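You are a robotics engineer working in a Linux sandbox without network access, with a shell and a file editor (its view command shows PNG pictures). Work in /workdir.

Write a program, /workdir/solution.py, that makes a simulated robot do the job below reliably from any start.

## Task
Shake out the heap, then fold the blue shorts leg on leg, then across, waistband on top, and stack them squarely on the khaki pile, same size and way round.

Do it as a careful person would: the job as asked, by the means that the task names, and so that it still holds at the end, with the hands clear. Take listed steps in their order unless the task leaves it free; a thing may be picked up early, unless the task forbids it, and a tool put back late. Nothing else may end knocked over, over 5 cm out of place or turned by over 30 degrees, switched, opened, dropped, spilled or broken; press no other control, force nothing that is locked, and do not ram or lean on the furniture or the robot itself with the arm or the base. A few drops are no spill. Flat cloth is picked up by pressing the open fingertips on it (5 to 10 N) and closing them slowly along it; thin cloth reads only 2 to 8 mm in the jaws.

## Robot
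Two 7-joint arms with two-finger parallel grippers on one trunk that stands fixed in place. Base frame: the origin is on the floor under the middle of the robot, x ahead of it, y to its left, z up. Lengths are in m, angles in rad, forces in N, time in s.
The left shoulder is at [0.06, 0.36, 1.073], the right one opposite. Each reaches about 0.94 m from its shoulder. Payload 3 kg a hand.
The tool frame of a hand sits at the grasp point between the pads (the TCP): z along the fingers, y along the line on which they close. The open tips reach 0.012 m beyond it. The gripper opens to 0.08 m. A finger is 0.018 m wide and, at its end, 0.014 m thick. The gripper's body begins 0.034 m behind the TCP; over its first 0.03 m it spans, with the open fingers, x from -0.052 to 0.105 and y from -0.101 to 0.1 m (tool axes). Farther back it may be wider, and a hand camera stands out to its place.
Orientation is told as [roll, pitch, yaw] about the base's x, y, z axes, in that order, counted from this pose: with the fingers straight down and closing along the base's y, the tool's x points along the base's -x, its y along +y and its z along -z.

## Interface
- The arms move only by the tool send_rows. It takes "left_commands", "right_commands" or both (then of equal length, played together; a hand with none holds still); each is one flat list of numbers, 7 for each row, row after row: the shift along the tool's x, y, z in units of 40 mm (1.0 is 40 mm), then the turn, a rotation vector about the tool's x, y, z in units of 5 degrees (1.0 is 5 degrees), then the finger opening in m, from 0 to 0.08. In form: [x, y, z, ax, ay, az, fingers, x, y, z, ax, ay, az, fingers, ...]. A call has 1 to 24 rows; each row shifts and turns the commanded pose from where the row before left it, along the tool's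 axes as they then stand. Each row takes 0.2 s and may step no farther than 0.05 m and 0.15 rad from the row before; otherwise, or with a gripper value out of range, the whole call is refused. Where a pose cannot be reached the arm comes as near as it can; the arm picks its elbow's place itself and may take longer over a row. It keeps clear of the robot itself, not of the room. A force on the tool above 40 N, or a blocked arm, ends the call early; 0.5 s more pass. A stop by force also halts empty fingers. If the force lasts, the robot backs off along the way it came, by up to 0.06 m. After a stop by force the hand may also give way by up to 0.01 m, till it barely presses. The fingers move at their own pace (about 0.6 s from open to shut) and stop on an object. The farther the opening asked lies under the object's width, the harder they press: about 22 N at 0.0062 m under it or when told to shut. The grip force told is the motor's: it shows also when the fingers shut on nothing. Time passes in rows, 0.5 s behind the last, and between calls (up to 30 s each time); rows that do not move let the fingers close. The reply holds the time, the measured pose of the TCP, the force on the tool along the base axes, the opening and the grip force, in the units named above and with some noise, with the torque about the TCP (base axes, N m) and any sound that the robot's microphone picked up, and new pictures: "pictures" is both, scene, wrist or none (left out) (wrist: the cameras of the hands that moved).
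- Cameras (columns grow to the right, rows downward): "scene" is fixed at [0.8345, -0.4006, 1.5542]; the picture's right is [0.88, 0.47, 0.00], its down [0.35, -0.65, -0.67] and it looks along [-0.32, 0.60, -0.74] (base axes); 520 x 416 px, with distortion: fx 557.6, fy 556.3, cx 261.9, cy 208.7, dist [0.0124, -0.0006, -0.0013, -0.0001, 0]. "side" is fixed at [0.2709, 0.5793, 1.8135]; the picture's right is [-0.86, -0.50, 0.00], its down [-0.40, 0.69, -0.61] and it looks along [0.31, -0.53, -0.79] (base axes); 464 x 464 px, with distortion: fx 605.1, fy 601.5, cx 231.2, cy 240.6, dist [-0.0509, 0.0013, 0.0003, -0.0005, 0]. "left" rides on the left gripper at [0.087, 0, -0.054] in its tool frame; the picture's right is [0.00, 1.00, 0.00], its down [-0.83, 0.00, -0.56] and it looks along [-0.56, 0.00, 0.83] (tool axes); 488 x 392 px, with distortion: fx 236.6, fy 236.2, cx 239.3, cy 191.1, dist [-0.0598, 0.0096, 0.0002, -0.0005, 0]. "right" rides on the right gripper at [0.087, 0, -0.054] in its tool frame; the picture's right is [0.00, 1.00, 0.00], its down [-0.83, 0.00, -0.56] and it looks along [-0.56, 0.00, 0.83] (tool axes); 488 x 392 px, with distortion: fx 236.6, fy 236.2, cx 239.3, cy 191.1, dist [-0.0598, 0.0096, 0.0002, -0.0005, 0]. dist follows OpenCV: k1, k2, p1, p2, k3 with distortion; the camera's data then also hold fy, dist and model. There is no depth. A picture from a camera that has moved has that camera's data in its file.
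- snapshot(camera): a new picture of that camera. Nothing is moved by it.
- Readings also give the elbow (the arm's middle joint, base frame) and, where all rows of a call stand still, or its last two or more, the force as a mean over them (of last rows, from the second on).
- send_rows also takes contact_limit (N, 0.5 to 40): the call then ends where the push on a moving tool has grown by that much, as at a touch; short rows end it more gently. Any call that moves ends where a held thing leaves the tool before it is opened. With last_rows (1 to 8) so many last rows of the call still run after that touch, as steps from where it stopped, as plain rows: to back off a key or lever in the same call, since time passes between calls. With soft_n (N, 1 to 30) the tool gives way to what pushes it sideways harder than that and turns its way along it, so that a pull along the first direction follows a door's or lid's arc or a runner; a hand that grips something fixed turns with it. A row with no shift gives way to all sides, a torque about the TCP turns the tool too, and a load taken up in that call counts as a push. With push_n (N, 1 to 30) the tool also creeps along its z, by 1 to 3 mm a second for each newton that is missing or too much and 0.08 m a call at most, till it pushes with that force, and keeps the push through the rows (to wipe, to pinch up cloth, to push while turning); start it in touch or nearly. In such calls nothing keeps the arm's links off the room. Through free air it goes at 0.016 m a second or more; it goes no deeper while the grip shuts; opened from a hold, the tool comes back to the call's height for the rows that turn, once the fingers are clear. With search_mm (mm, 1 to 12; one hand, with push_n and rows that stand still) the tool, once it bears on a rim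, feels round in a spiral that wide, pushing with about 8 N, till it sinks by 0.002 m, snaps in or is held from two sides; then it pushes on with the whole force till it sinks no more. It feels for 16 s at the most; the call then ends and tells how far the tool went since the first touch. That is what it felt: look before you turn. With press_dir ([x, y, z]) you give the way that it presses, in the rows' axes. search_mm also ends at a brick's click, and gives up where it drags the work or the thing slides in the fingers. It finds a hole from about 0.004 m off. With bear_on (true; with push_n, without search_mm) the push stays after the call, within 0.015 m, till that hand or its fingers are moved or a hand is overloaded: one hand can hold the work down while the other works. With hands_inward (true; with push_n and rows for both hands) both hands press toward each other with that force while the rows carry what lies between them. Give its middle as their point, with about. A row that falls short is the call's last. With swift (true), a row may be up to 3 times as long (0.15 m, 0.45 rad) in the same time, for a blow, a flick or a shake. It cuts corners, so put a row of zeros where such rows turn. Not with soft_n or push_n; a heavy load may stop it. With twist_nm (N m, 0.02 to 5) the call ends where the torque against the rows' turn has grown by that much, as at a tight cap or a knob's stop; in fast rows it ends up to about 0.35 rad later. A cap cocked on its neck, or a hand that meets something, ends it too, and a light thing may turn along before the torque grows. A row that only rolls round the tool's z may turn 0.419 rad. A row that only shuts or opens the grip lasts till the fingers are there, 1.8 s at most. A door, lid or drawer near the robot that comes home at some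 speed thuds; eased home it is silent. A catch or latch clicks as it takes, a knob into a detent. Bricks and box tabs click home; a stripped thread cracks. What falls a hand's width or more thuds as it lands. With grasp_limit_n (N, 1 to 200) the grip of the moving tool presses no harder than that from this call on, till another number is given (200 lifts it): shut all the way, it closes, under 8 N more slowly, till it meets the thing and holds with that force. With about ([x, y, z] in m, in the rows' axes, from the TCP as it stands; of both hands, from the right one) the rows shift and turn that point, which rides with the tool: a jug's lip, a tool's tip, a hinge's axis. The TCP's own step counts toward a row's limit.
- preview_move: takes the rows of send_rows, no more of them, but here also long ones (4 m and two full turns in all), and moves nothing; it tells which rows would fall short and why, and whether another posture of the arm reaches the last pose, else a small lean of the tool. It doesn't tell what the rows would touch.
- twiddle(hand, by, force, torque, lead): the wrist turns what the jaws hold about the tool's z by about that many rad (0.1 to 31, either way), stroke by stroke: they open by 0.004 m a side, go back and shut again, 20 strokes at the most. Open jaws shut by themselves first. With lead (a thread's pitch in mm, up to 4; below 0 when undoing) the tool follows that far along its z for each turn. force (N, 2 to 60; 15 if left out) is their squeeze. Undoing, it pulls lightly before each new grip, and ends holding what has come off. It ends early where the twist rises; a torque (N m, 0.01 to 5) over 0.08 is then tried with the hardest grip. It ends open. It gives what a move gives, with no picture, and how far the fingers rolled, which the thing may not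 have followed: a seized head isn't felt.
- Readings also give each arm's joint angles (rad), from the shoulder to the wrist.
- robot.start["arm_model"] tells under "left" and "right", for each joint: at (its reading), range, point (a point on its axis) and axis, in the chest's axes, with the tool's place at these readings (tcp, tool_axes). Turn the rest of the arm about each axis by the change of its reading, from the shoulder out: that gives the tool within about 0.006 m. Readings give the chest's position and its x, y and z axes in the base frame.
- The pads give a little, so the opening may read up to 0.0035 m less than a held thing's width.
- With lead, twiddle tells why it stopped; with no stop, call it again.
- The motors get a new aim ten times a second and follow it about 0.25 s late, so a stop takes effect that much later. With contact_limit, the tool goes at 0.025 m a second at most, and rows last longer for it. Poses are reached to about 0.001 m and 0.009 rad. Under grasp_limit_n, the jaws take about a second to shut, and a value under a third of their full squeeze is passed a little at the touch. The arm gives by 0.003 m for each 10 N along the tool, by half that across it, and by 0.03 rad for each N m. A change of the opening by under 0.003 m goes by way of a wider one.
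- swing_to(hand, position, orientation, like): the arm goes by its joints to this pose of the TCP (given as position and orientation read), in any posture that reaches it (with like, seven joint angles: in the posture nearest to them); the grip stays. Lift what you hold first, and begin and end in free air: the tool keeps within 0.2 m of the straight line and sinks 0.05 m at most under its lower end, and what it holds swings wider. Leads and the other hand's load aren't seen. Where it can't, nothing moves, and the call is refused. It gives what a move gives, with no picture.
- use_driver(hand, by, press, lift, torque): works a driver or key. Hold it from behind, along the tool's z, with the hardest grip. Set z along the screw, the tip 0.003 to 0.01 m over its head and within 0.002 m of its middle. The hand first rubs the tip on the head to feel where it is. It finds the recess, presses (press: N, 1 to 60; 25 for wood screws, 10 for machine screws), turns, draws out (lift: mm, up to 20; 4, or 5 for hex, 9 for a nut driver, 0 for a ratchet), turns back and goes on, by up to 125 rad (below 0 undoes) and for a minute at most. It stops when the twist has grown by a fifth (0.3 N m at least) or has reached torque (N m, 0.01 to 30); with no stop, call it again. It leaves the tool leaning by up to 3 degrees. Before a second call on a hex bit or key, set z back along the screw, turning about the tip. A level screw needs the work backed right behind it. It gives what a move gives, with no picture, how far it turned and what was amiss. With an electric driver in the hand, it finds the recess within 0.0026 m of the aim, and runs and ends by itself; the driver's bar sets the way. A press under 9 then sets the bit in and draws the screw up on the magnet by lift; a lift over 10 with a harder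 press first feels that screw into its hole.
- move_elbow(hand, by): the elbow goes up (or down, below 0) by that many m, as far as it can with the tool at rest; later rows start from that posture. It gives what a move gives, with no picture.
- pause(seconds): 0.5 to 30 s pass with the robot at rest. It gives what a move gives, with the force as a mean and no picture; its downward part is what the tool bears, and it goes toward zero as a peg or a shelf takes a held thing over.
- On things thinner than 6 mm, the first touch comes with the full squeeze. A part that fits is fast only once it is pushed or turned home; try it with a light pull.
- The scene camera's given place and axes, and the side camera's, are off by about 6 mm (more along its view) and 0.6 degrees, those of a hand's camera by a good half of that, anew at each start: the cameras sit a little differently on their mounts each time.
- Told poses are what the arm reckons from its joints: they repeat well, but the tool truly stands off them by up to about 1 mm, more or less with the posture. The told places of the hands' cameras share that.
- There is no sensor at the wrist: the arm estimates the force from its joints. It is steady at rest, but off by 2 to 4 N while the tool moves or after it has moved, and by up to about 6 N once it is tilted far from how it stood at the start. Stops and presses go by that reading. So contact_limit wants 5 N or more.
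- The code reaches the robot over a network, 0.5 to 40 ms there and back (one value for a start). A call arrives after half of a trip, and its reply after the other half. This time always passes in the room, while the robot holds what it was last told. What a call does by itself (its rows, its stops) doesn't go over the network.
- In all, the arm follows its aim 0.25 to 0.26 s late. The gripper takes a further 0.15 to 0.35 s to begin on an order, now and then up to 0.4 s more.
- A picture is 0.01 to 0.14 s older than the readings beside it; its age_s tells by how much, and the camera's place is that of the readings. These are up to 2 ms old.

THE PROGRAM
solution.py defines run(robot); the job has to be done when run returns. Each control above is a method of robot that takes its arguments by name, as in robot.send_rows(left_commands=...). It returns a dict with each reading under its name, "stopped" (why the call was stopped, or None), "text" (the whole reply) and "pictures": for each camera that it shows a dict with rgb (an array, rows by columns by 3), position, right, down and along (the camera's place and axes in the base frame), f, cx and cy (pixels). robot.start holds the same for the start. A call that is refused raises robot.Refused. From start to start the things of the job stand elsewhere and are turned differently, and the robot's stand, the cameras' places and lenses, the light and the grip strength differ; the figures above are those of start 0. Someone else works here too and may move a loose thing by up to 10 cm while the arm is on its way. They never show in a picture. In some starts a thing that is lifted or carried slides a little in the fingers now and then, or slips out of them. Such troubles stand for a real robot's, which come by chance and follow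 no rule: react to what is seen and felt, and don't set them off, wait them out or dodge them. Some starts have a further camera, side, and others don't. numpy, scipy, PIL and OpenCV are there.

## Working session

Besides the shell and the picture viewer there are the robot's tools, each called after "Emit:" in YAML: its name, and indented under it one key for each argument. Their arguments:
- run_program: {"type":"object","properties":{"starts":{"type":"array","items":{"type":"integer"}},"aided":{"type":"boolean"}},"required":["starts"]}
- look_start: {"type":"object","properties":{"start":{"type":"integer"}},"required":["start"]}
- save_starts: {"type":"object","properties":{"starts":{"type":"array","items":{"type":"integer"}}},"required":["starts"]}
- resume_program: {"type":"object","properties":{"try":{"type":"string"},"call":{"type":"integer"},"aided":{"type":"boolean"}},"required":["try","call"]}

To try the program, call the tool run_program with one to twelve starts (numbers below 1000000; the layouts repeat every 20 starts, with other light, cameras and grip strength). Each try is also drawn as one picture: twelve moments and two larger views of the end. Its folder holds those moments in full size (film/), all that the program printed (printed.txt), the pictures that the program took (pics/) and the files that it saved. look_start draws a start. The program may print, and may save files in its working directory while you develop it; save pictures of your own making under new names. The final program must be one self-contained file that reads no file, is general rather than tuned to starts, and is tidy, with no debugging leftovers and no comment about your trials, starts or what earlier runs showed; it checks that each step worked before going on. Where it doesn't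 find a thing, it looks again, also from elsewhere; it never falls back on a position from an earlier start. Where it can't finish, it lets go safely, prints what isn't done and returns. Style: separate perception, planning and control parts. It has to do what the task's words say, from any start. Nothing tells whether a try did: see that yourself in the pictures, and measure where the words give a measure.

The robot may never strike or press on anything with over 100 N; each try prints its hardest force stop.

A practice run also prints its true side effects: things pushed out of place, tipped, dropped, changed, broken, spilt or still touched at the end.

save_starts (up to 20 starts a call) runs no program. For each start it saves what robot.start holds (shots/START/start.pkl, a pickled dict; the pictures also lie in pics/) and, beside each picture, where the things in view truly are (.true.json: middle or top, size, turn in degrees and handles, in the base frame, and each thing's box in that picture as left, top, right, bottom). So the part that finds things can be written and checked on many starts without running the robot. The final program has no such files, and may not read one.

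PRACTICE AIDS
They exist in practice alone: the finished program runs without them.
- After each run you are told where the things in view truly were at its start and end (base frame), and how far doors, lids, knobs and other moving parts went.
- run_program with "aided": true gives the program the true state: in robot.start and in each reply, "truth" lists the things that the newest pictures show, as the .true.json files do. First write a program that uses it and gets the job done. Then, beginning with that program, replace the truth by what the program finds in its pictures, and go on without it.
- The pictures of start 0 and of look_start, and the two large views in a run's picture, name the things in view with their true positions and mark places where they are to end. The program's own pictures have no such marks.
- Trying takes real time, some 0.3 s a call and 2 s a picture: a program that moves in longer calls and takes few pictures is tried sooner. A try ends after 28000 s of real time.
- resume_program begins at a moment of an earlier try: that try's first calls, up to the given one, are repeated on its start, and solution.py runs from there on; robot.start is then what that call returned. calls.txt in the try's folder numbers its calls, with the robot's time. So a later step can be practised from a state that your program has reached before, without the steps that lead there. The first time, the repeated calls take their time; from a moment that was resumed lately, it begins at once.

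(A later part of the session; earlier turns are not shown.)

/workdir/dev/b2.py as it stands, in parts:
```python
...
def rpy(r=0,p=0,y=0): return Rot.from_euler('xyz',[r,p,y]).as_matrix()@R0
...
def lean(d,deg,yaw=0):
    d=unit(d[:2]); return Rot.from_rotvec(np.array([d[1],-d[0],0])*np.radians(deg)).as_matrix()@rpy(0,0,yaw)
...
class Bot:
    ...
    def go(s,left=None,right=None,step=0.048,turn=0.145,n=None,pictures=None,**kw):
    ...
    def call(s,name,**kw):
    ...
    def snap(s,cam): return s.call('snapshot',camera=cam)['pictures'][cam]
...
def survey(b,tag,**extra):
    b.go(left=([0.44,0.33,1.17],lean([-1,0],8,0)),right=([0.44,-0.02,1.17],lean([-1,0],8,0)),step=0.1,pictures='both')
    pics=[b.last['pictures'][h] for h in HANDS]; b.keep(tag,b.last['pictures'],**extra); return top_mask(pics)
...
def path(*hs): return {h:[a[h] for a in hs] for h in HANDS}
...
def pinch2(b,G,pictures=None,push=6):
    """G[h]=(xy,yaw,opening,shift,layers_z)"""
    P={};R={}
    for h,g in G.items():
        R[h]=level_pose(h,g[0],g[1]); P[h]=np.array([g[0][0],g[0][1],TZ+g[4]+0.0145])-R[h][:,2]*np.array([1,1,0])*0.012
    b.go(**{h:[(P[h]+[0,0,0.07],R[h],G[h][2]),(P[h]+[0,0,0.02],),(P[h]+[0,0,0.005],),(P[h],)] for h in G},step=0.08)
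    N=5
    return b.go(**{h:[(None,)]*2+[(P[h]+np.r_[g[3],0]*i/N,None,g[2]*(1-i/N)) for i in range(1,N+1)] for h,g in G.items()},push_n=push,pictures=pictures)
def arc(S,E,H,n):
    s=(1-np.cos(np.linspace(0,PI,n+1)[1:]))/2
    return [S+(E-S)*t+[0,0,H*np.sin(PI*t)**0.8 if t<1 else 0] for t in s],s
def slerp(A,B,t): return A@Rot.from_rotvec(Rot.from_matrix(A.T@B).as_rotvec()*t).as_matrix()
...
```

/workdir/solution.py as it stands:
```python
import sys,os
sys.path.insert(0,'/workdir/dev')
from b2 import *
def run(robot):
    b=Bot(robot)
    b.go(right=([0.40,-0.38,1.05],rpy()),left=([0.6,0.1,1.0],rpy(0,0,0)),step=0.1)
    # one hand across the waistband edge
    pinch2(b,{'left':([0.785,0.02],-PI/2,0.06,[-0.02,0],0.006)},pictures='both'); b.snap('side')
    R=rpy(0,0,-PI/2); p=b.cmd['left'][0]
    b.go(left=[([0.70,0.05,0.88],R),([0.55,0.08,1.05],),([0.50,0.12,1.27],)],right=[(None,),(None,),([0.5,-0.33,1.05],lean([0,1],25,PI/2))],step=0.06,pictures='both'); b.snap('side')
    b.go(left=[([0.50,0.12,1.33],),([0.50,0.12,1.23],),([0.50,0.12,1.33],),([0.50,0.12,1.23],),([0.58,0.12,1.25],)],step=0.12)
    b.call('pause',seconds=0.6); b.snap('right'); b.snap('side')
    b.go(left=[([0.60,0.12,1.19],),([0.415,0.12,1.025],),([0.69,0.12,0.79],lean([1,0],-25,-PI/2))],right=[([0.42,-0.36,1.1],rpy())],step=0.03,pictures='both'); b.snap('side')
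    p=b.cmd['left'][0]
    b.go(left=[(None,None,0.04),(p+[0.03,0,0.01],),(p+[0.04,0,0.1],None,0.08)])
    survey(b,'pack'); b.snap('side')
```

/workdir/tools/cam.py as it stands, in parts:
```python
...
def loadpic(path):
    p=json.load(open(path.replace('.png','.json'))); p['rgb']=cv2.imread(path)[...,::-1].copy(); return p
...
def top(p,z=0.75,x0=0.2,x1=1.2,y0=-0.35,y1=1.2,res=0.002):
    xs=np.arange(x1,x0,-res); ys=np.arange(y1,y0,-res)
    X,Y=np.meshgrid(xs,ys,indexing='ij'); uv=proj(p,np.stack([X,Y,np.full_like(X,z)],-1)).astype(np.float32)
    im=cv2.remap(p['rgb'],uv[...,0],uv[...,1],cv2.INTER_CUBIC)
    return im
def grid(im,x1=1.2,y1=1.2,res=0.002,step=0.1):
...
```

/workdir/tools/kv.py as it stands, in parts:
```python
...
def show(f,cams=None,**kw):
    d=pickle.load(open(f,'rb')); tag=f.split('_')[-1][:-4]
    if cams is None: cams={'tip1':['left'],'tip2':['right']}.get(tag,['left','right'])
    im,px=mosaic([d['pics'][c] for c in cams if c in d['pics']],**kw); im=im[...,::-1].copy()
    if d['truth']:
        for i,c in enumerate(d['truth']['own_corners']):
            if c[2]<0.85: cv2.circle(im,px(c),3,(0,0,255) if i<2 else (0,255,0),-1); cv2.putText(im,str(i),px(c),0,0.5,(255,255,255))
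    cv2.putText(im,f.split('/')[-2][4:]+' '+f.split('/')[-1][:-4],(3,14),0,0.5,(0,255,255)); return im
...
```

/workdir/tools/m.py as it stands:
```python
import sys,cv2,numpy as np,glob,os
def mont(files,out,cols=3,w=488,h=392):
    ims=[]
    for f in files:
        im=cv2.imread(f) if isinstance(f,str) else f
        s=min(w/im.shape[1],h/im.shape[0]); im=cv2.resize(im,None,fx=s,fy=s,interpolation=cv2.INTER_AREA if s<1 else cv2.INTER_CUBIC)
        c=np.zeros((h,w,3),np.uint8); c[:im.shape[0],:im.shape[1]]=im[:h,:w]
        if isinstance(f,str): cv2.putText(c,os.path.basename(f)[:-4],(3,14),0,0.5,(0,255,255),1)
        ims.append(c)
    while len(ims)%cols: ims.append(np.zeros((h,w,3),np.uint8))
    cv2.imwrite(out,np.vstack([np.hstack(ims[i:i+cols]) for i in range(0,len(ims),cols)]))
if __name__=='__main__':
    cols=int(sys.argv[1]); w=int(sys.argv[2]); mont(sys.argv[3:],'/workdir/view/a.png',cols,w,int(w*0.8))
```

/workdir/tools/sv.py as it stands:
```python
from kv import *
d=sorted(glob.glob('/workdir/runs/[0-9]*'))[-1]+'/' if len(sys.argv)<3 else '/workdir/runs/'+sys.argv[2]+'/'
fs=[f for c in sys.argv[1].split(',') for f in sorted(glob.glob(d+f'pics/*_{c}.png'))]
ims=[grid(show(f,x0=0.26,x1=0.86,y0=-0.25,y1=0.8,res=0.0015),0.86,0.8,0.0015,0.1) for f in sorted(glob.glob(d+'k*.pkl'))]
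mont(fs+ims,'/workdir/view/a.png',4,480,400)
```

```bash
cd /workdir; cat runs/003_start0/solution.py | head -40; cat runs/003_start0/printed.txt | tail -12 | cut -c1-900; python tools/m.py 3 600 runs/003_start0/pics/00[1-3]_left.png runs/003_start0/pics/008_left.png
```

```text
import sys,os
sys.path.insert(0,'/workdir/dev')
from base import *
def run(robot):
    print(os.getcwd(), os.cpu_count())
    b=Bot(robot); b.truth()
    look=rpy(0,np.radians(34),0)
    b.go(left=([0.45,0.57,1.10],look),right=([0.45,-0.1,1.15],look),pictures='both'); b.truth()
    b.go(left=([0.45,0.57,0.95],look),pictures='wrist'); b.truth()
    b.go(left=([0.45,0.5,1.15],rpy()),right=([0.55,0.11,0.92],rpy()),pictures='wrist')
    b.go(right=([0.55,0.11,0.80],rpy()),pictures='wrist')
    b.go(right=(None,None,0.0),n=4,pictures='wrist')
    b.go(right=([0.5,0.1,1.1],rpy()),pictures='both'); b.truth()
    b.go(right=([0.45,0.0,1.35],rpy()),left=([0.45,0.5,1.1],frame([0,-1,-0.3],[1,0,0])),pictures='both'); b.truth()
    print(b.last['text'])
right_position: [0.4506, 0.0002, 1.3498]
right_orientation: [0.0, 0.001, 0.0]
right_wrist_force: [0.9, 1.1, 0.3]
right_torque: [-0.17, -0.03, -0.05]
right_finger_gap: 0.0076
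right_finger_force: 18.1
right_joint angles: [0.497, 0.023, 0.251, 1.311, -0.003, 1.81, 0.747]
right_elbow: [0.1269, -0.3, 1.387]
left joints allow a turn about the tool's z of: [2.269, -4.363]
right joints allow a turn about the tool's z of: [1.222, -4.363]
chest position: [0.0, -0.0001, 1.0729]
chest axes: [[1.0, -0.0001, 0.0], [0.0001, 1.0, -0.0002], [0.0, 0.0002, 1.0]]
```

View /workdir/view/a.png

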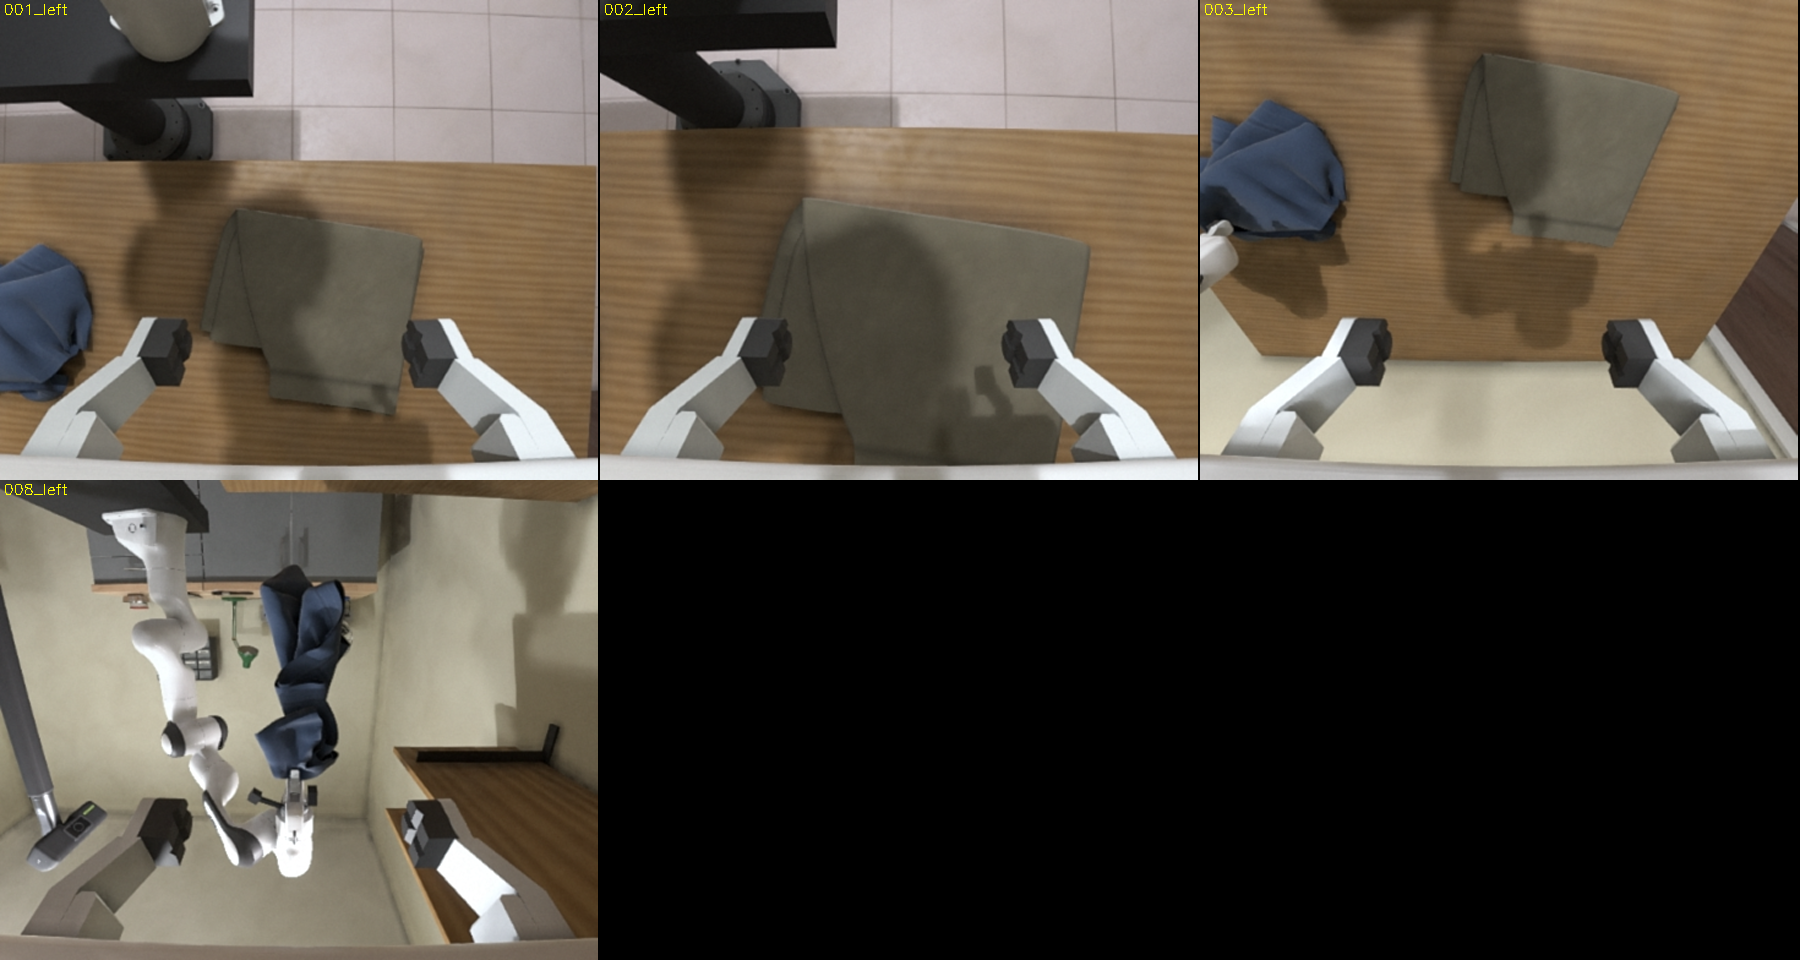

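```bash
cd /workdir; grep -rn "khaki" runs/003_start0/printed.txt | cut -c1-700 | head -5; cat > /tmp/a.py <<'E'
import sys; sys.path.insert(0,'/workdir/tools')
from cam import *
ims=[]
for f in ['001','003']:
    p=loadpic(f'/workdir/runs/003_start0/pics/{f}_left.png')
    im=top(p,0.777,0.3,0.76,0.32,0.80,0.0006); im=(255*(im/255.)**0.7).astype(np.uint8)
    ims.append(grid(im,0.76,0.80,0.0006,0.05)[...,::-1])
cv2.imwrite('/workdir/view/a.png',np.hstack(ims))
E
python /tmp/a.py
```

```text
7:   T {'name': 'folded khaki shorts', 'centre': [0.524, 0.584, 0.774], 'size': [0.317, 0.278, 0.016], 'yaw': -98.0, 'tilt': 0, 'foot_top_z': [0.766, 0.782]}
8:   T {'name': 'folded khaki shorts', 'centre': [0.518, 0.592, 0.758], 'size': [0.317, 0.278, 0.016], 'yaw': -100.0, 'tilt': 0, 'foot_top_z': [0.747, 0.768]}
12:   T {'name': 'folded khaki shorts', 'centre': [0.524, 0.584, 0.774], 'size': [0.317, 0.278, 0.016], 'yaw': -98.0, 'tilt': 0, 'foot_top_z': [0.766, 0.782]}
13:   T {'name': 'folded khaki shorts', 'centre': [0.518, 0.592, 0.758], 'size': [0.317, 0.278, 0.016], 'yaw': -100.0, 'tilt': 0, 'foot_top_z': [0.747, 0.768]}
24:   T {'name': 'folded khaki shorts', 'centre': [0.524, 0.584, 0.774], 'size': [0.317, 0.278, 0.016], 'yaw': -98.0, 'tilt': 0, 'foot_top_z': [0.766, 0.782]}
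```

View /workdir/view/a.png

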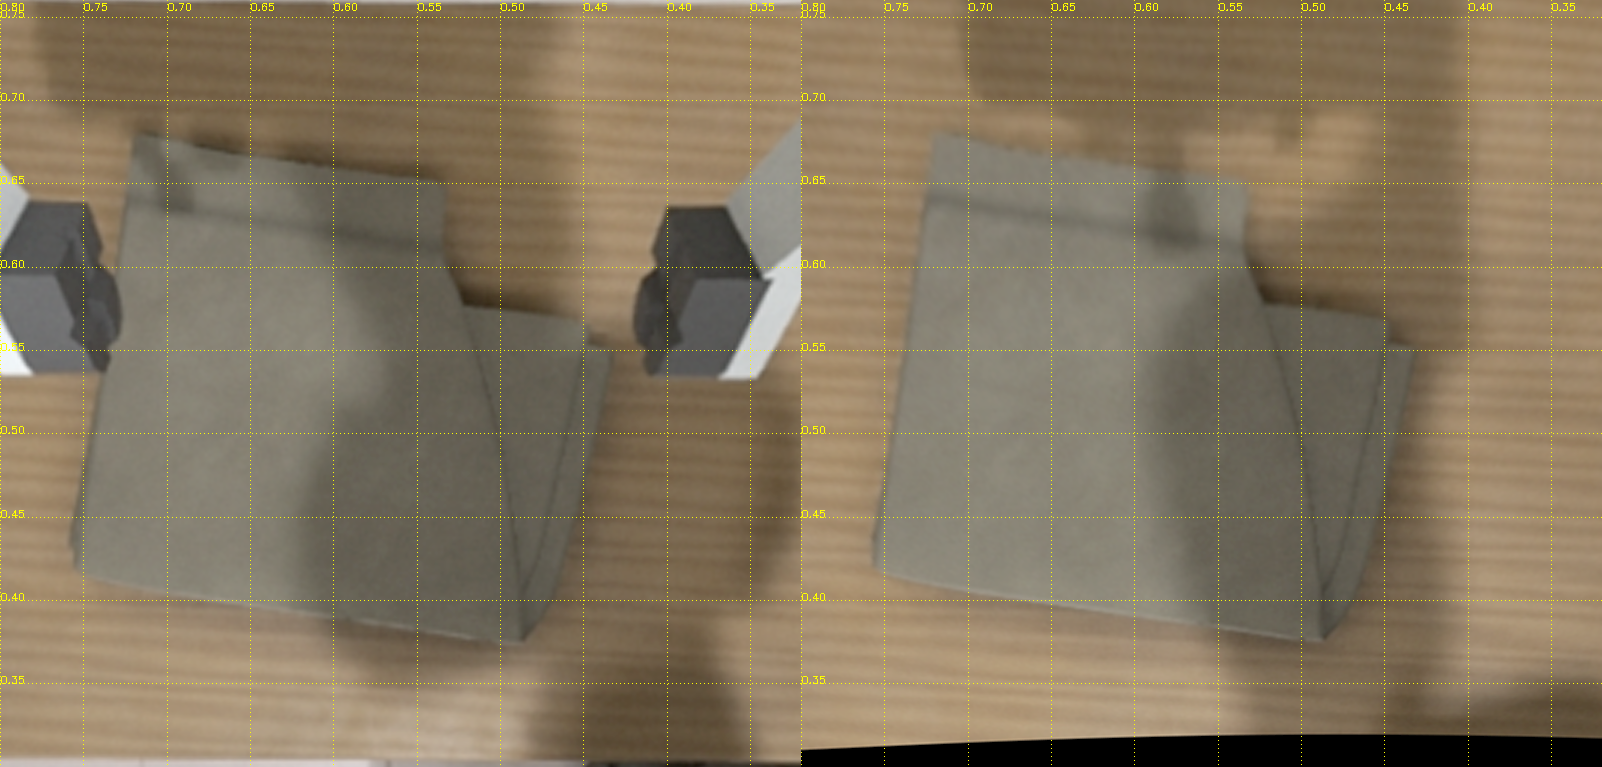

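```bash
cd /workdir; grep "   T" runs/005_start10/log.txt | tail -2; cat runs/006_start10/log.txt | cut -c1-260; cat tools/kin.py
```

```text
   T [[0.348, 0.45, 0.756], [0.325, -0.15, 0.76], [0.778, -0.048, 0.769], [0.784, 0.319, 0.772]] neck [0.801, 0.142, 0.755] open 0.93 top 0.781 c [0.569, 0.149, 0.754]
   T [[0.348, 0.45, 0.756], [0.325, -0.15, 0.76], [0.778, -0.048, 0.769], [0.784, 0.319, 0.772]] neck [0.801, 0.142, 0.755] open 0.93 top 0.781 c [0.569, 0.149, 0.754]
   T [[0.348, 0.45, 0.756], [0.325, -0.15, 0.76], [0.778, -0.048, 0.769], [0.784, 0.319, 0.772]] neck [0.801, 0.142, 0.755] open 0.93 top 0.781 c [0.569, 0.149, 0.754]
#1 send 10r real 6 t 90.7 L[0.7648, 0.3143, 0.7663] g0.0499 F[-1.1, -0.4, 0.4] R[0.3621, 0.4157, 0.7674] g0.0499 F[2.3, 2.0, 2.9]
   T [[0.348, 0.449, 0.758], [0.325, -0.15, 0.76], [0.778, -0.048, 0.769], [0.787, 0.318, 0.771]] neck [0.801, 0.142, 0.755] open 0.93 top 0.778 c [0.569, 0.149, 0.754]
#2 send 7r real 17 t 92.7 L[0.7656, 0.2946, 0.7649] g0.0055 F[0.9, 3.7, 5.7] R[0.3833, 0.4177, 0.7676] g0.0057 F[2.4, -0.3, 7.3]
   T [[0.365, 0.446, 0.752], [0.325, -0.15, 0.76], [0.778, -0.048, 0.768], [0.789, 0.305, 0.774]] neck [0.802, 0.142, 0.754] open 0.9 top 0.779 c [0.57, 0.147, 0.754]
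    off right [0.0033 0.0023 0.0011] 0.005
#3 snap 0r real 2 t 92.7 L[0.7656, 0.2946, 0.7649] g0.0055 F[0.9, 3.7, 5.7] R[0.3833, 0.4177, 0.7676] g0.0057 F[2.4, -0.3, 7.3]
   T [[0.365, 0.446, 0.752], [0.325, -0.15, 0.76], [0.778, -0.048, 0.768], [0.789, 0.305, 0.774]] neck [0.802, 0.142, 0.754] open 0.9 top 0.779 c [0.57, 0.147, 0.754]
#4 send 8r real 28 t 95.3 L[0.7626, 0.1317, 0.8846] g0.0046 F[-1.0, 0.6, 0.8] R[0.3719, 0.1454, 0.966] g0.0035 F[1.9, 0.4, 0.4]
   T [[0.36, 0.172, 0.959], [0.325, -0.15, 0.76], [0.778, -0.048, 0.768], [0.784, 0.139, 0.899]] neck [0.808, 0.133, 0.752] open 0.55 top 0.974 c [0.568, 0.075, 0.798]
    off left [-0.0012 -0.0031 -0.0022] 0.008
    off right [-0.0023 -0.0013 -0.0028] 0.01
#5 snap 0r real 1 t 95.3 L[0.7626, 0.1317, 0.8846] g0.0046 F[-1.0, 0.6, 0.8] R[0.3719, 0.1454, 0.966] g0.0035 F[1.9, 0.4, 0.4]
   T [[0.36, 0.172, 0.959], [0.325, -0.15, 0.76], [0.778, -0.048, 0.768], [0.785, 0.139, 0.899]] neck [0.808, 0.133, 0.752] open 0.55 top 0.974 c [0.568, 0.075, 0.798]
#6 send 8r real 30 t 97.5 L[0.759, -0.0281, 0.7772] g0.0046 F[-3.7, 0.7, 1.2] R[0.3629, -0.1263, 0.7797] g0.0035 F[7.2, 3.9, 4.2]
   T [[0.35, -0.099, 0.777], [0.328, -0.156, 0.758], [0.778, -0.05, 0.765], [0.778, -0.021, 0.796]] neck [0.805, 0.115, 0.77] open 0.45 top 0.8 c [0.566, -0.004, 0.758]
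    off left [-0.003  -0.0031 -0.0028] 0.006
#7 snap 0r real 1 t 97.5 L[0.759, -0.0281, 0.7772] g0.0046 F[-3.7, 0.7, 1.2] R[0.3629, -0.1263, 0.7797] g0.0035 F[7.2, 3.9, 4.2]
   T [[0.35, -0.099, 0.777], [0.328, -0.156, 0.758], [0.778, -0.05, 0.765], [0.778, -0.021, 0.796]] neck [0.805, 0.115, 0.77] open 0.45 top 0.8 c [0.566, -0.005, 0.758]
#8 send 4r real 31 t 101.1 L[0.7608, -0.0665, 0.8788] g0.08 F[0.3, 0.2, -0.7] R[0.3597, -0.1655, 0.8801] g0.08 F[1.6, 1.2, -1.1]
   T [[0.342, -0.096, 0.765], [0.328, -0.156, 0.757], [0.778, -0.051, 0.765], [0.791, -0.058, 0.779]] neck [0.805, 0.115, 0.77] open 0.45 top 0.791 c [0.567, -0.005, 0.758]
    off right [-0.0053 -0.0005  0.0001] 0.004
#9 send 6r real 5 t 103.1 L[0.4382, 0.329, 1.1689] g0.08 F[-0.5, 1.3, -0.2] R[0.4344, -0.0178, 1.1702] g0.08 F[1.3, 0.9, 0.6]
   T [[0.342, -0.096, 0.765], [0.328, -0.156, 0.757], [0.778, -0.051, 0.765], [0.791, -0.058, 0.779]] neck [0.805, 0.115, 0.77] open 0.45 top 0.791 c [0.567, -0.005, 0.758]
    off right [-0.0056  0.0022  0.0002] 0.009
KEEP 1 half
#10 snap 0r real 1 t 103.1 L[0.4382, 0.329, 1.1689] g0.08 F[-0.5, 1.3, -0.2] R[0.4344, -0.0178, 1.1702] g0.08 F[1.3, 0.9, 0.6]
   T [[0.342, -0.096, 0.765], [0.328, -0.156, 0.757], [0.778, -0.051, 0.765], [0.791, -0.058, 0.779]] neck [0.805, 0.115, 0.77] open 0.45 top 0.791 c [0.567, -0.005, 0.758]
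import numpy as np,pickle,sys
sys.path.insert(0,'/workdir/dev')
from base import rpy,frame
from scipy.spatial.transform import Rotation as Rot
from scipy.optimize import least_squares
S=pickle.load(open('/workdir/shots/0/start.pkl','rb')); M=S['arm_model']; C=np.array(S['chest position'])
def rod(a,t):
    K=np.array([[0,-a[2],a[1]],[a[2],0,-a[0]],[-a[1],a[0],0]]); return np.eye(3)+np.sin(t)*K+(1-np.cos(t))*K@K
def fk(h,q,pts=False):
    m=M[h];R=np.eye(3);t=np.zeros(3);P=[];A=[]
    for i in range(7):
        a=np.array(m['axis'][i]);a/=np.linalg.norm(a);p=np.array(m['point'][i]);P.append(R@p+t+C);A.append(R@a)
        r=rod(a,q[i]-m['at'][i]);t=R@(p-r@p)+t;R=R@r
    p=R@np.array(m['tcp'])+t+C;T=R@np.array(m['tool_axes']).T
    return (p,T,np.array(P),np.array(A)) if pts else (p,T)
def ik(h,p,R,q0=None):
    m=M[h];lo,hi=np.array(m['range']).T;q0=np.array(m['at'] if q0 is None else q0)
    def f(q):
        a,T=fk(h,q);return np.r_[a-p,0.3*Rot.from_matrix(T@R.T).as_rotvec(),0.002*(q-q0)]
    s=least_squares(f,np.clip(q0,lo+.031,hi-.031),bounds=(lo+.03,hi-.03),max_nfev=60)
    return s.x,np.linalg.norm(s.fun[:3]),np.linalg.norm(s.fun[3:6])/0.3
```

```bash
cd /workdir; cat > solution.py <<'E'
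import sys,os
sys.path.insert(0,'/workdir/dev')
from b2 import *
def two(b,yl,w,x,z,back=0,inn=12):
    Rb=Rot.from_euler('y',np.radians(back)).as_matrix()
    return dict(left=([x,yl,z],Rb@lean([0,-1],inn,-PI/2)),right=([x,yl-w,z],Rb@lean([0,1],inn,PI/2)))
def run(robot):
    b=Bot(robot)
    b.go(right=([0.37,0.2,0.98],rpy(0,0,2.2)),left=([0.66,0.36,0.98],rpy()),step=0.1)
    d=np.array([1,-1])/2**.5
    pinch2(b,{'left':([0.765,0.315],0,0.05,[0,-0.022],0.002),'right':(np.array([0.345,0.452])+d*0.028,5*PI/4,0.05,d*0.022,0.002)},pictures='wrist')
    S={h:b.cmd[h][0] for h in HANDS}
    E={'left':np.array([0.762,-0.005,TZ+0.03]),'right':np.array([0.365,-0.105,TZ+0.035])}
    RE={'left':lean([1,0],15,0),'right':lean([1,1],25,3*PI/4)}
    W={}
    for h in HANDS:
        p,s=arc(S[h],E[h],0.38*np.linalg.norm(E[h]-S[h]),16); W[h]=[(q,slerp(b.cmd[h][1],RE[h],t)) for q,t in zip(p,s)]
    b.go(**{h:W[h][:8] for h in HANDS},step=0.08); b.snap('side')
    b.go(**{h:W[h][8:] for h in HANDS},step=0.08,pictures='wrist'); b.snap('side')
    b.go(left=[(None,None,0.035),(E['left']+[0,-0.025,0.01],),(E['left']+[0,-0.04,0.1],None,0.08)],right=[(None,None,0.035),(E['right']+[-0.02,-0.02,0.01],),(E['right']+[-0.03,-0.03,0.1],None,0.08)])
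    b.go(right=([0.42,-0.1,1.05],rpy(0,0,1.0)),step=0.1)
    survey(b,'half')
E
```

```text
(no output)
```

Emit:
resume_program:
  try: "005_start10"
  call: 26
  aided: true

```text
start 10: the program ran to its end; ended at 111 s after 10 calls; force stops 0; side effects: none; picture: runs/008_start10/film.png
truly, at the start (base frame, m): blue work shorts middle [0.553, 0.125, 0.781], its own corners (two of the hem, then the upper outer ends) [[0.506, 0.145, 0.752], [0.521, 0.015, 0.751], [0.637, 0.006, 0.755], [0.652, 0.162, 0.752]], the middle of its top edge [0.58, 0.049, 0.752], 19% lying open
truly, at the end (base frame, m): blue work shorts middle [0.57, 0.013, 0.758], its own corners (two of the hem, then the upper outer ends) [[0.384, -0.102, 0.782], [0.326, -0.15, 0.759], [0.78, -0.051, 0.766], [0.791, -0.033, 0.782]], the middle of its top edge [0.808, 0.133, 0.757], 47% lying open
```

```bash
cd /workdir; cat runs/008_start10/log.txt | cut -c1-220; python tools/sv.py side,right,left
```

```text
   T [[0.348, 0.45, 0.756], [0.325, -0.15, 0.76], [0.778, -0.048, 0.769], [0.784, 0.319, 0.772]] neck [0.801, 0.142, 0.755] open 0.93 top 0.781 c [0.569, 0.149, 0.754]
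#1 send 8r real 4 t 91.0 L[0.659, 0.3582, 0.9809] g0.08 F[-0.8, 1.2, -1.3] R[0.3696, 0.2001, 0.9812] g0.08 F[3.2, 1.6, -0.5]
   T [[0.348, 0.45, 0.756], [0.325, -0.15, 0.76], [0.778, -0.048, 0.769], [0.784, 0.319, 0.772]] neck [0.801, 0.142, 0.755] open 0.93 top 0.781 c [0.569, 0.149, 0.754]
#2 send 9r real 14 t 94.0 L[0.7644, 0.3136, 0.7676] g0.0499 F[0.2, -0.1, 0.4] R[0.3613, 0.4284, 0.7674] g0.0499 F[2.3, -1.8, 5.4]
   T [[0.35, 0.45, 0.751], [0.325, -0.15, 0.76], [0.778, -0.048, 0.769], [0.786, 0.318, 0.771]] neck [0.801, 0.142, 0.755] open 0.93 top 0.779 c [0.569, 0.149, 0.754]
#3 send 7r real 30 t 97.0 L[0.7651, 0.2923, 0.7649] g0.0046 F[-0.2, 1.5, 7.0] R[0.3788, 0.4143, 0.7676] g0.0041 F[3.3, 1.5, 6.3]
   T [[0.382, 0.419, 0.751], [0.325, -0.15, 0.76], [0.778, -0.048, 0.768], [0.791, 0.304, 0.774]] neck [0.802, 0.141, 0.754] open 0.9 top 0.781 c [0.57, 0.146, 0.754]
    off right [0.0025 0.0017 0.0011] 0.006
#4 send 8r real 27 t 99.9 L[0.7631, 0.1434, 0.8823] g0.0046 F[-0.4, 0.7, -1.2] R[0.3724, 0.1527, 0.9706] g0.0037 F[3.7, 0.7, -0.9]
   T [[0.377, 0.159, 0.953], [0.325, -0.15, 0.76], [0.778, -0.048, 0.768], [0.788, 0.153, 0.895]] neck [0.807, 0.135, 0.753] open 0.55 top 0.977 c [0.569, 0.079, 0.798]
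    off right [ 0.0002 -0.0022 -0.0027] 0.008
#5 snap 0r real 2 t 99.9 L[0.7631, 0.1434, 0.8823] g0.0046 F[-0.4, 0.7, -1.2] R[0.3724, 0.1527, 0.9706] g0.0037 F[3.7, 0.7, -0.9]
   T [[0.377, 0.159, 0.953], [0.325, -0.15, 0.76], [0.778, -0.048, 0.768], [0.788, 0.153, 0.895]] neck [0.807, 0.135, 0.753] open 0.55 top 0.977 c [0.569, 0.079, 0.798]
#6 send 8r real 36 t 102.7 L[0.7604, -0.0065, 0.778] g0.0046 F[-1.8, -0.4, 1.0] R[0.3661, -0.1059, 0.7829] g0.0037 F[5.2, 0.8, 2.9]
   T [[0.372, -0.098, 0.767], [0.326, -0.15, 0.76], [0.779, -0.049, 0.768], [0.782, 0.004, 0.795]] neck [0.808, 0.133, 0.757] open 0.47 top 0.799 c [0.57, 0.012, 0.758]
#7 snap 0r real 2 t 102.7 L[0.7604, -0.0065, 0.778] g0.0046 F[-1.8, -0.4, 1.0] R[0.3661, -0.1059, 0.7829] g0.0037 F[5.2, 0.8, 2.9]
   T [[0.372, -0.098, 0.767], [0.326, -0.15, 0.76], [0.78, -0.05, 0.768], [0.782, 0.004, 0.795]] neck [0.808, 0.133, 0.757] open 0.47 top 0.799 c [0.57, 0.012, 0.758]
#8 send 4r real 28 t 105.3 L[0.7611, -0.0456, 0.8777] g0.08 F[0.1, 0.3, 0.3] R[0.3355, -0.1367, 0.8831] g0.08 F[-0.4, -0.2, 1.4]
   T [[0.384, -0.102, 0.782], [0.326, -0.15, 0.759], [0.78, -0.051, 0.766], [0.791, -0.033, 0.782]] neck [0.808, 0.133, 0.757] open 0.47 top 0.794 c [0.57, 0.013, 0.758]
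#9 send 5r real 6 t 108.6 L[0.7612, -0.0457, 0.8775] g0.08 F[1.2, -0.4, -0.4] R[0.4189, -0.1017, 1.0481] g0.08 F[1.5, 0.5, -1.2]
   T [[0.384, -0.102, 0.782], [0.326, -0.15, 0.759], [0.78, -0.051, 0.766], [0.791, -0.033, 0.782]] neck [0.808, 0.133, 0.757] open 0.47 top 0.794 c [0.57, 0.013, 0.758]
#10 send 6r real 5 t 111.2 L[0.4408, 0.3273, 1.1681] g0.08 F[-0.4, 0.5, 0.3] R[0.4407, -0.0222, 1.1677] g0.08 F[0.2, 1.0, 1.9]
   T [[0.384, -0.102, 0.782], [0.326, -0.15, 0.759], [0.78, -0.051, 0.766], [0.791, -0.033, 0.782]] neck [0.808, 0.133, 0.757] open 0.47 top 0.794 c [0.57, 0.013, 0.758]
    off left [ 0.0008 -0.0027 -0.0019] 0.006
    off right [ 0.0007 -0.0022 -0.0023] 0.007
KEEP 1 half
```

View /workdir/view/a.png

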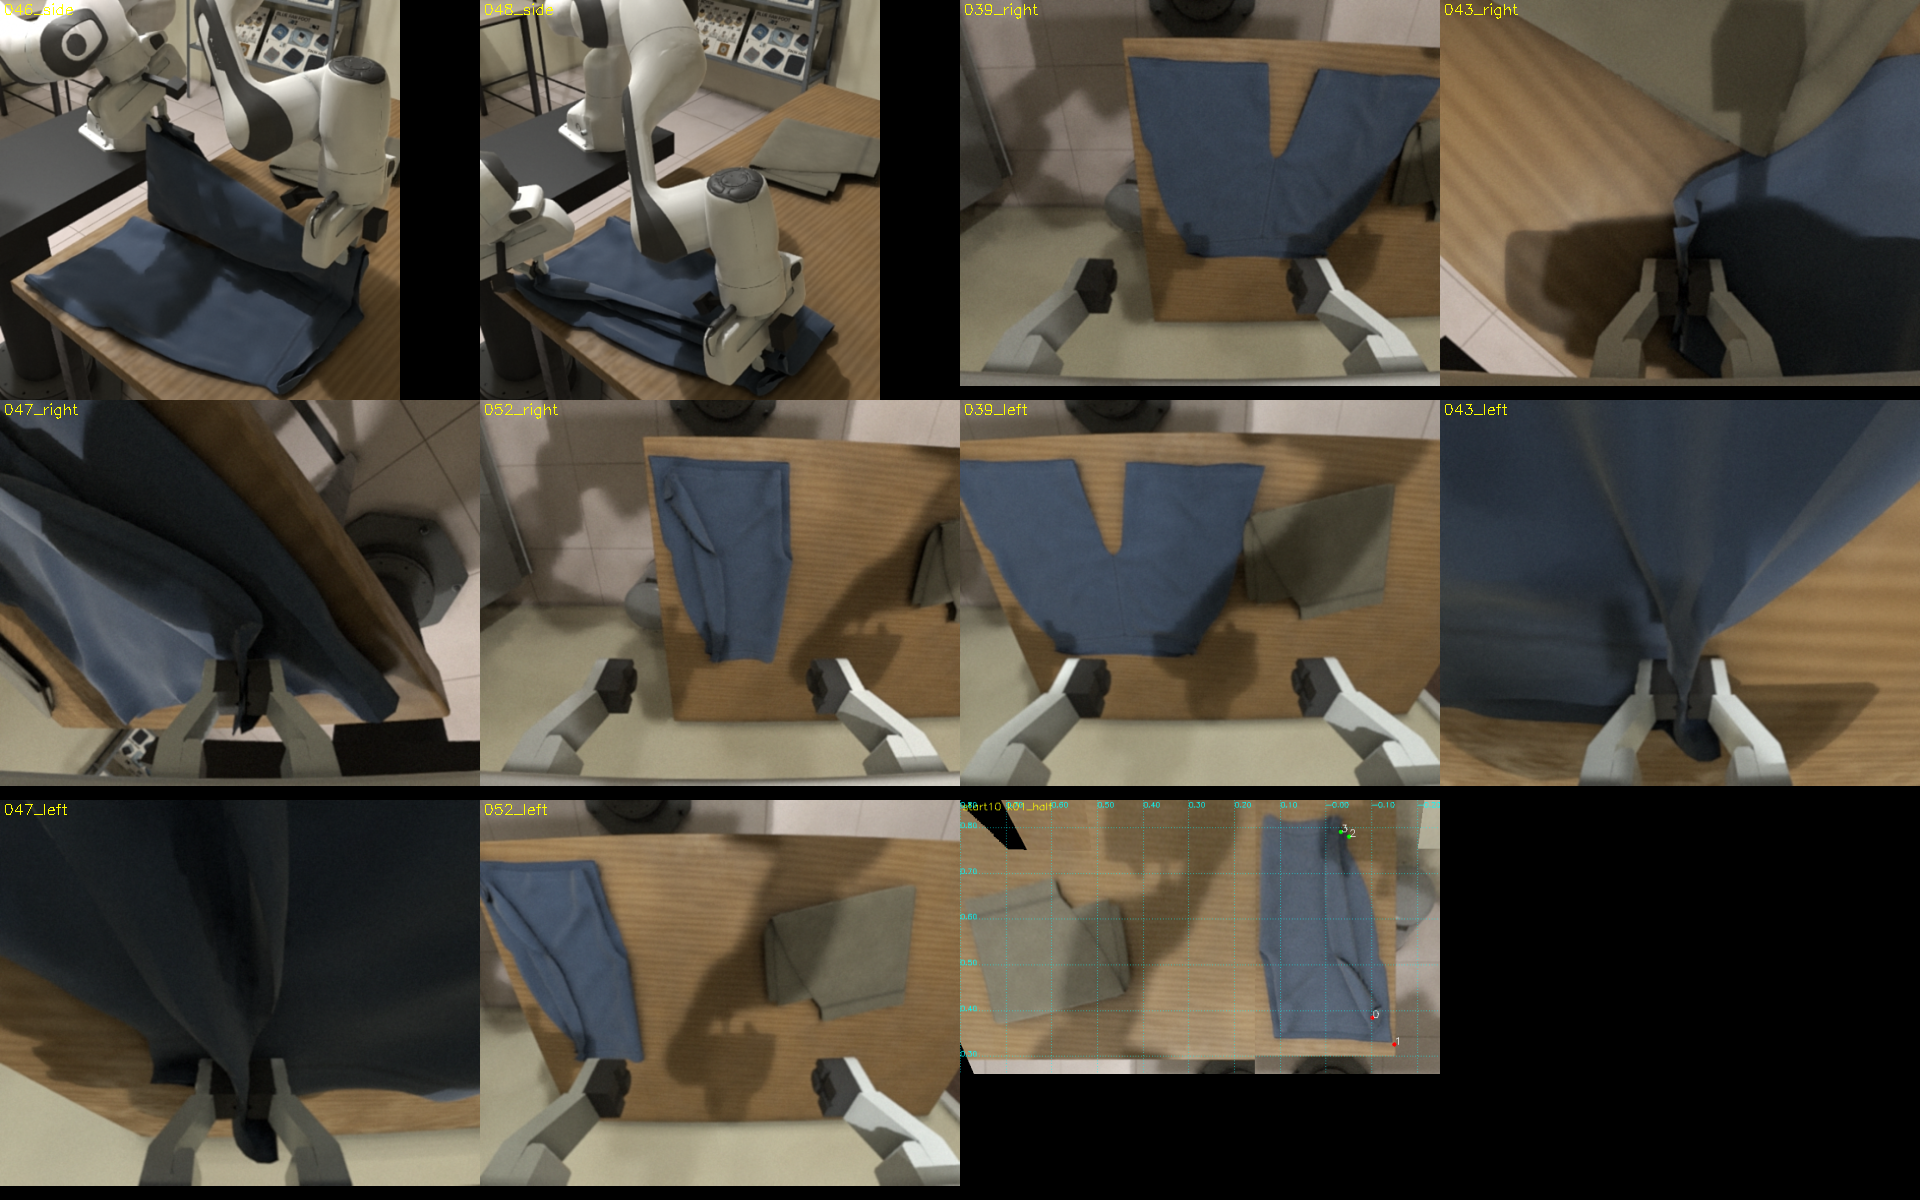

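```bash
cd /workdir; ls runs/005_start*/k*flat.pkl; cat > /tmp/a.py <<'E'
import sys; sys.path.insert(0,'/workdir/tools')
from kv import *
ims=[]
for f in ['005_start10/k*flat.pkl','005_start1/k*flat.pkl','005_start3/k*flat.pkl','008_start10/k*half.pkl']:
    f=glob.glob('/workdir/runs/'+f)[0]
    ims.append(grid(show(f,x0=0.27,x1=0.85,y0=-0.22,y1=0.52,res=0.0008),0.85,0.52,0.0008,0.05))
cv2.imwrite('/workdir/view/a.png',np.vstack([np.hstack(ims[:2]),np.hstack(ims[2:])]))
E
python /tmp/a.py
```

```text
runs/005_start0/k09_flat.pkl
runs/005_start1/k07_flat.pkl
runs/005_start10/k07_flat.pkl
runs/005_start11/k09_flat.pkl
runs/005_start13/k09_flat.pkl
runs/005_start15/k09_flat.pkl
runs/005_start2/k07_flat.pkl
runs/005_start3/k07_flat.pkl
```

View /workdir/view/a.png

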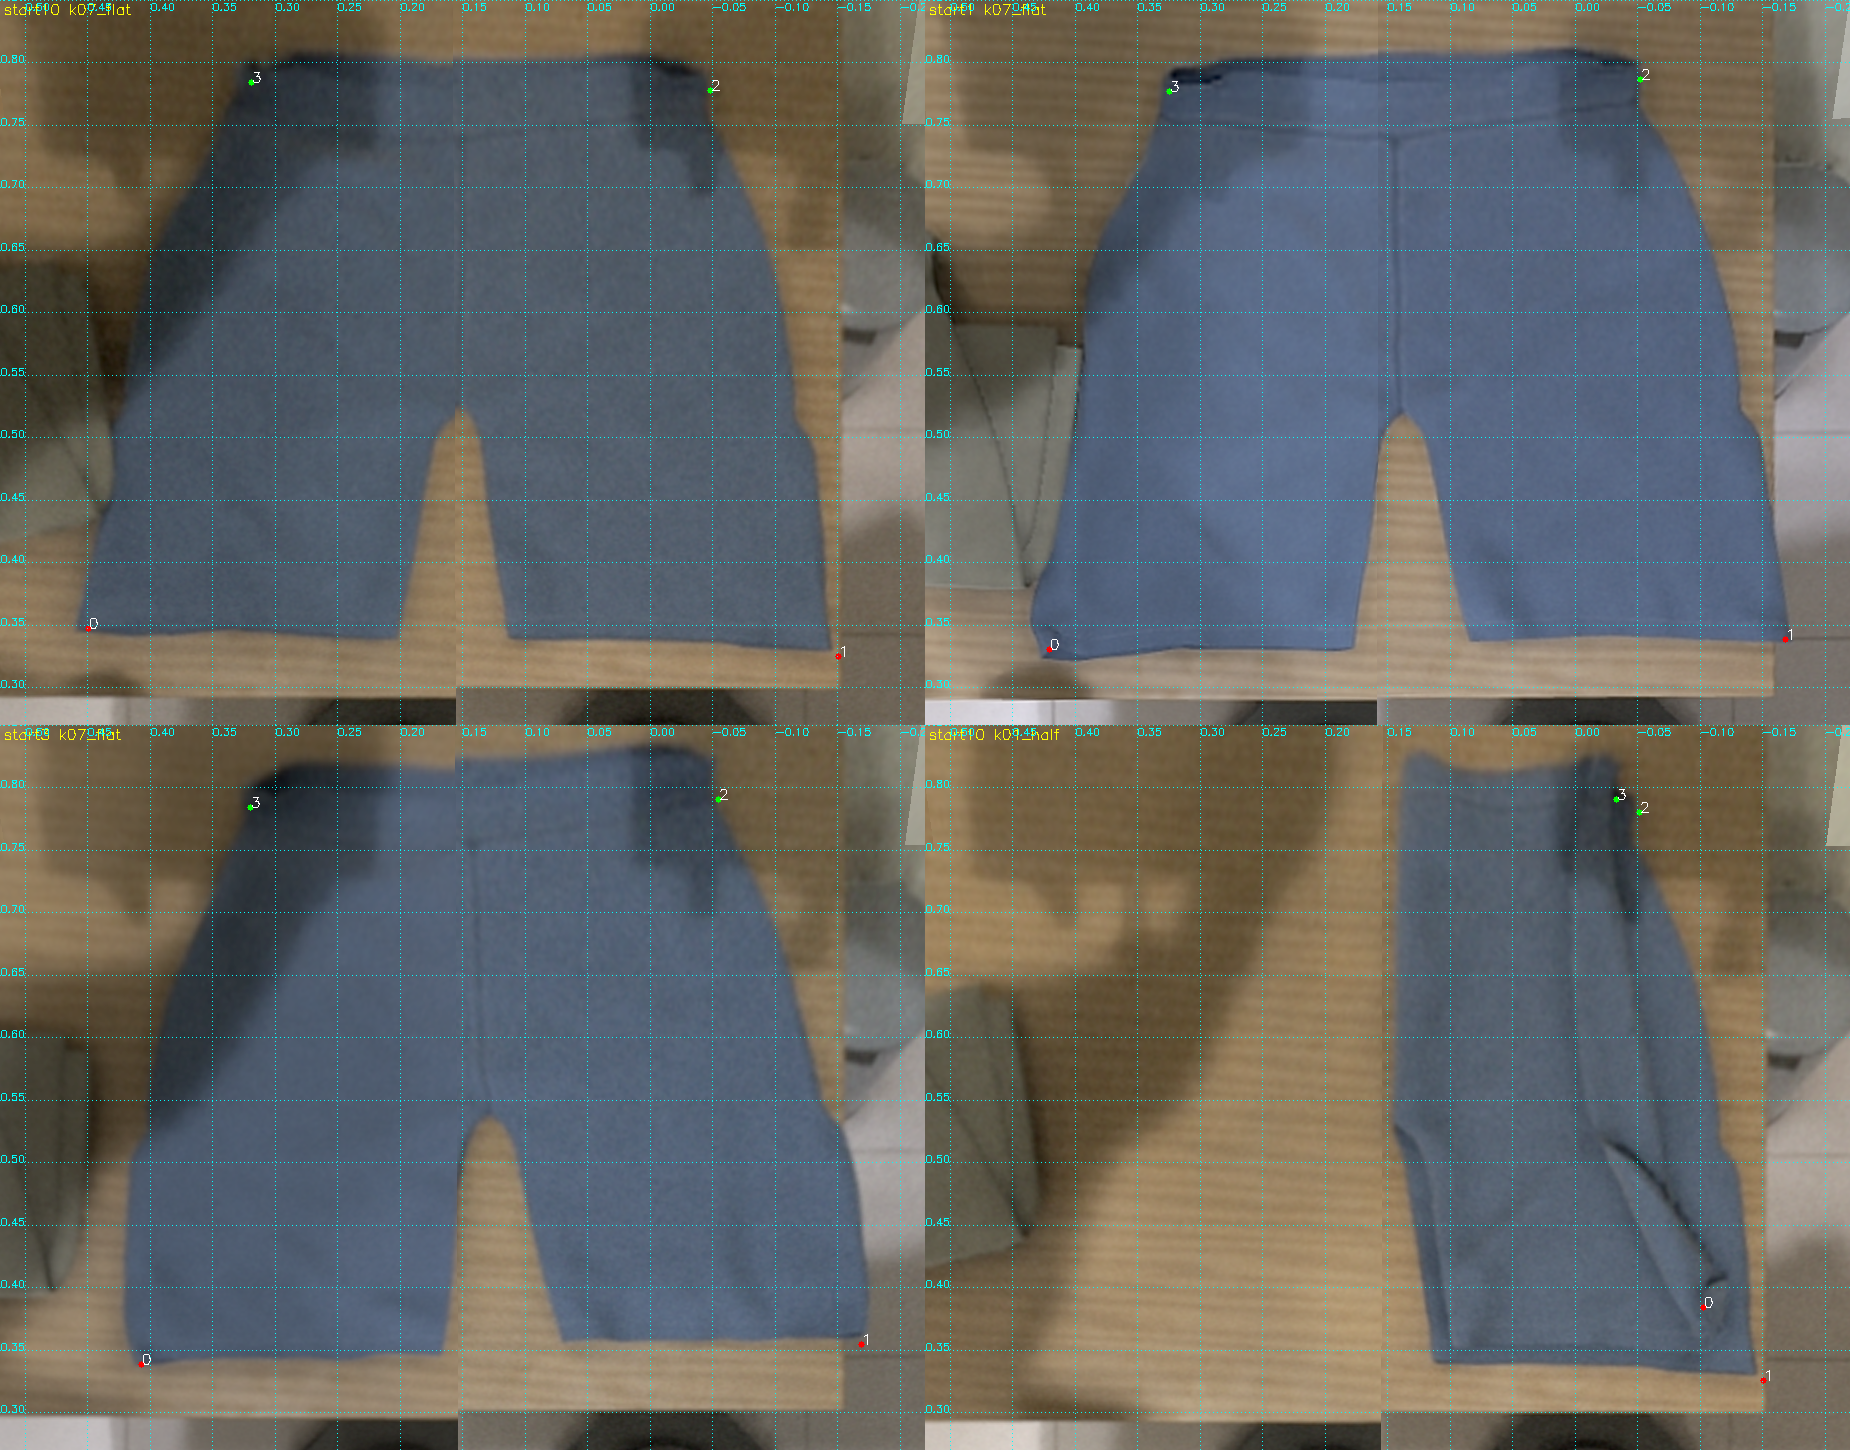

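```bash
cd /workdir; cat >> dev/b2.py <<'E'
def two(yl,w,x,z,back=0,inn=12):
    Rb=Rot.from_euler('y',np.radians(back)).as_matrix()
    return dict(left=([x,yl,z],Rb@lean([0,-1],inn,-PI/2)),right=([x,yl-w,z],Rb@lean([0,1],inn,PI/2)))
def pinch3(b,G,pictures=None,push=6,N=5):
    """G[h]=(tip xy,R,opening,shift,layers_z)"""
    P={h:np.array([g[0][0],g[0][1],TZ+g[4]+0.0145])-g[1][:,2]*np.array([1,1,0])*0.012 for h,g in G.items()}
    b.go(**{h:[(P[h]+[0,0,0.07],G[h][1],G[h][2]),(P[h]+[0,0,0.02],),(P[h]+[0,0,0.005],),(P[h],)] for h in G},step=0.08,pictures=pictures)
    return b.go(**{h:[(None,)]*2+[(P[h]+np.r_[g[3],0]*i/N,None,g[2]*(1-i/N)) for i in range(1,N+1)] for h,g in G.items()},push_n=push,pictures=pictures)
E
cat > solution.py <<'E'
import sys,os
sys.path.insert(0,'/workdir/dev')
from b2 import *
def run(robot):
    b=Bot(robot)
    b.go(**two(0.17,0.24,0.6,1.0),step=0.1)
    H=two(0,0,0,0)
    pinch3(b,{'left':([0.792,0.115],H['left'][1],0.06,[-0.027,0],0.005),'right':([0.785,-0.015],H['right'][1],0.06,[-0.027,0],0.005)},pictures='wrist'); b.snap('side')
    w=b.cmd['left'][0][1]-b.cmd['right'][0][1]
    b.go(**path(two(0.13,w,0.70,0.88),two(0.17,w,0.58,1.03),two(0.20,w,0.55,1.22)),step=0.07); b.snap('side')
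    b.go(**path(*[two(0.2,w,0.55+dx,1.22+dz) for dx,dz in[(0.04,0.04),(-0.02,-0.02),(0.04,0.04),(-0.02,-0.02),(0.05,0)]]),step=0.12)
    b.call('pause',seconds=0.6); b.snap('side')
    b.go(**path(two(0.2,w,0.58,1.16),two(0.2,w,0.38,0.99)),step=0.04,pictures='both'); b.snap('side')
    b.go(**path(two(0.2,w,0.50,0.94,10),two(0.2,w,0.60,0.84,25),two(0.2,w,0.635,0.79,30)),step=0.04,pictures='both'); b.snap('side')
    P={h:b.cmd[h][0] for h in HANDS}
    b.go(**{h:[(None,None,0.04),(P[h]+[0.03,0,0.01],),(P[h]+[0.04,0,0.1],None,0.08)] for h in HANDS})
    survey(b,'pack'); b.snap('side')
E
```

```text
(no output)
```

Emit:
resume_program:
  try: "008_start10"
  call: 36
  aided: true

```text
start 10: the program ran to its end; ended at 138 s after 16 calls; force stops 0; side effects: none; picture: runs/009_start10/film.png
truly, at the start (base frame, m): blue work shorts middle [0.553, 0.125, 0.781], its own corners (two of the hem, then the upper outer ends) [[0.506, 0.145, 0.752], [0.521, 0.015, 0.751], [0.637, 0.006, 0.755], [0.652, 0.162, 0.752]], the middle of its top edge [0.58, 0.049, 0.752], 19% lying open
truly, at the end (base frame, m): blue work shorts middle [0.532, 0.096, 0.771], its own corners (two of the hem, then the upper outer ends) [[0.55, 0.113, 0.758], [0.549, -0.016, 0.751], [0.64, 0.035, 0.779], [0.655, 0.054, 0.784]], the middle of its top edge [0.659, 0.215, 0.766], 24% lying open
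```

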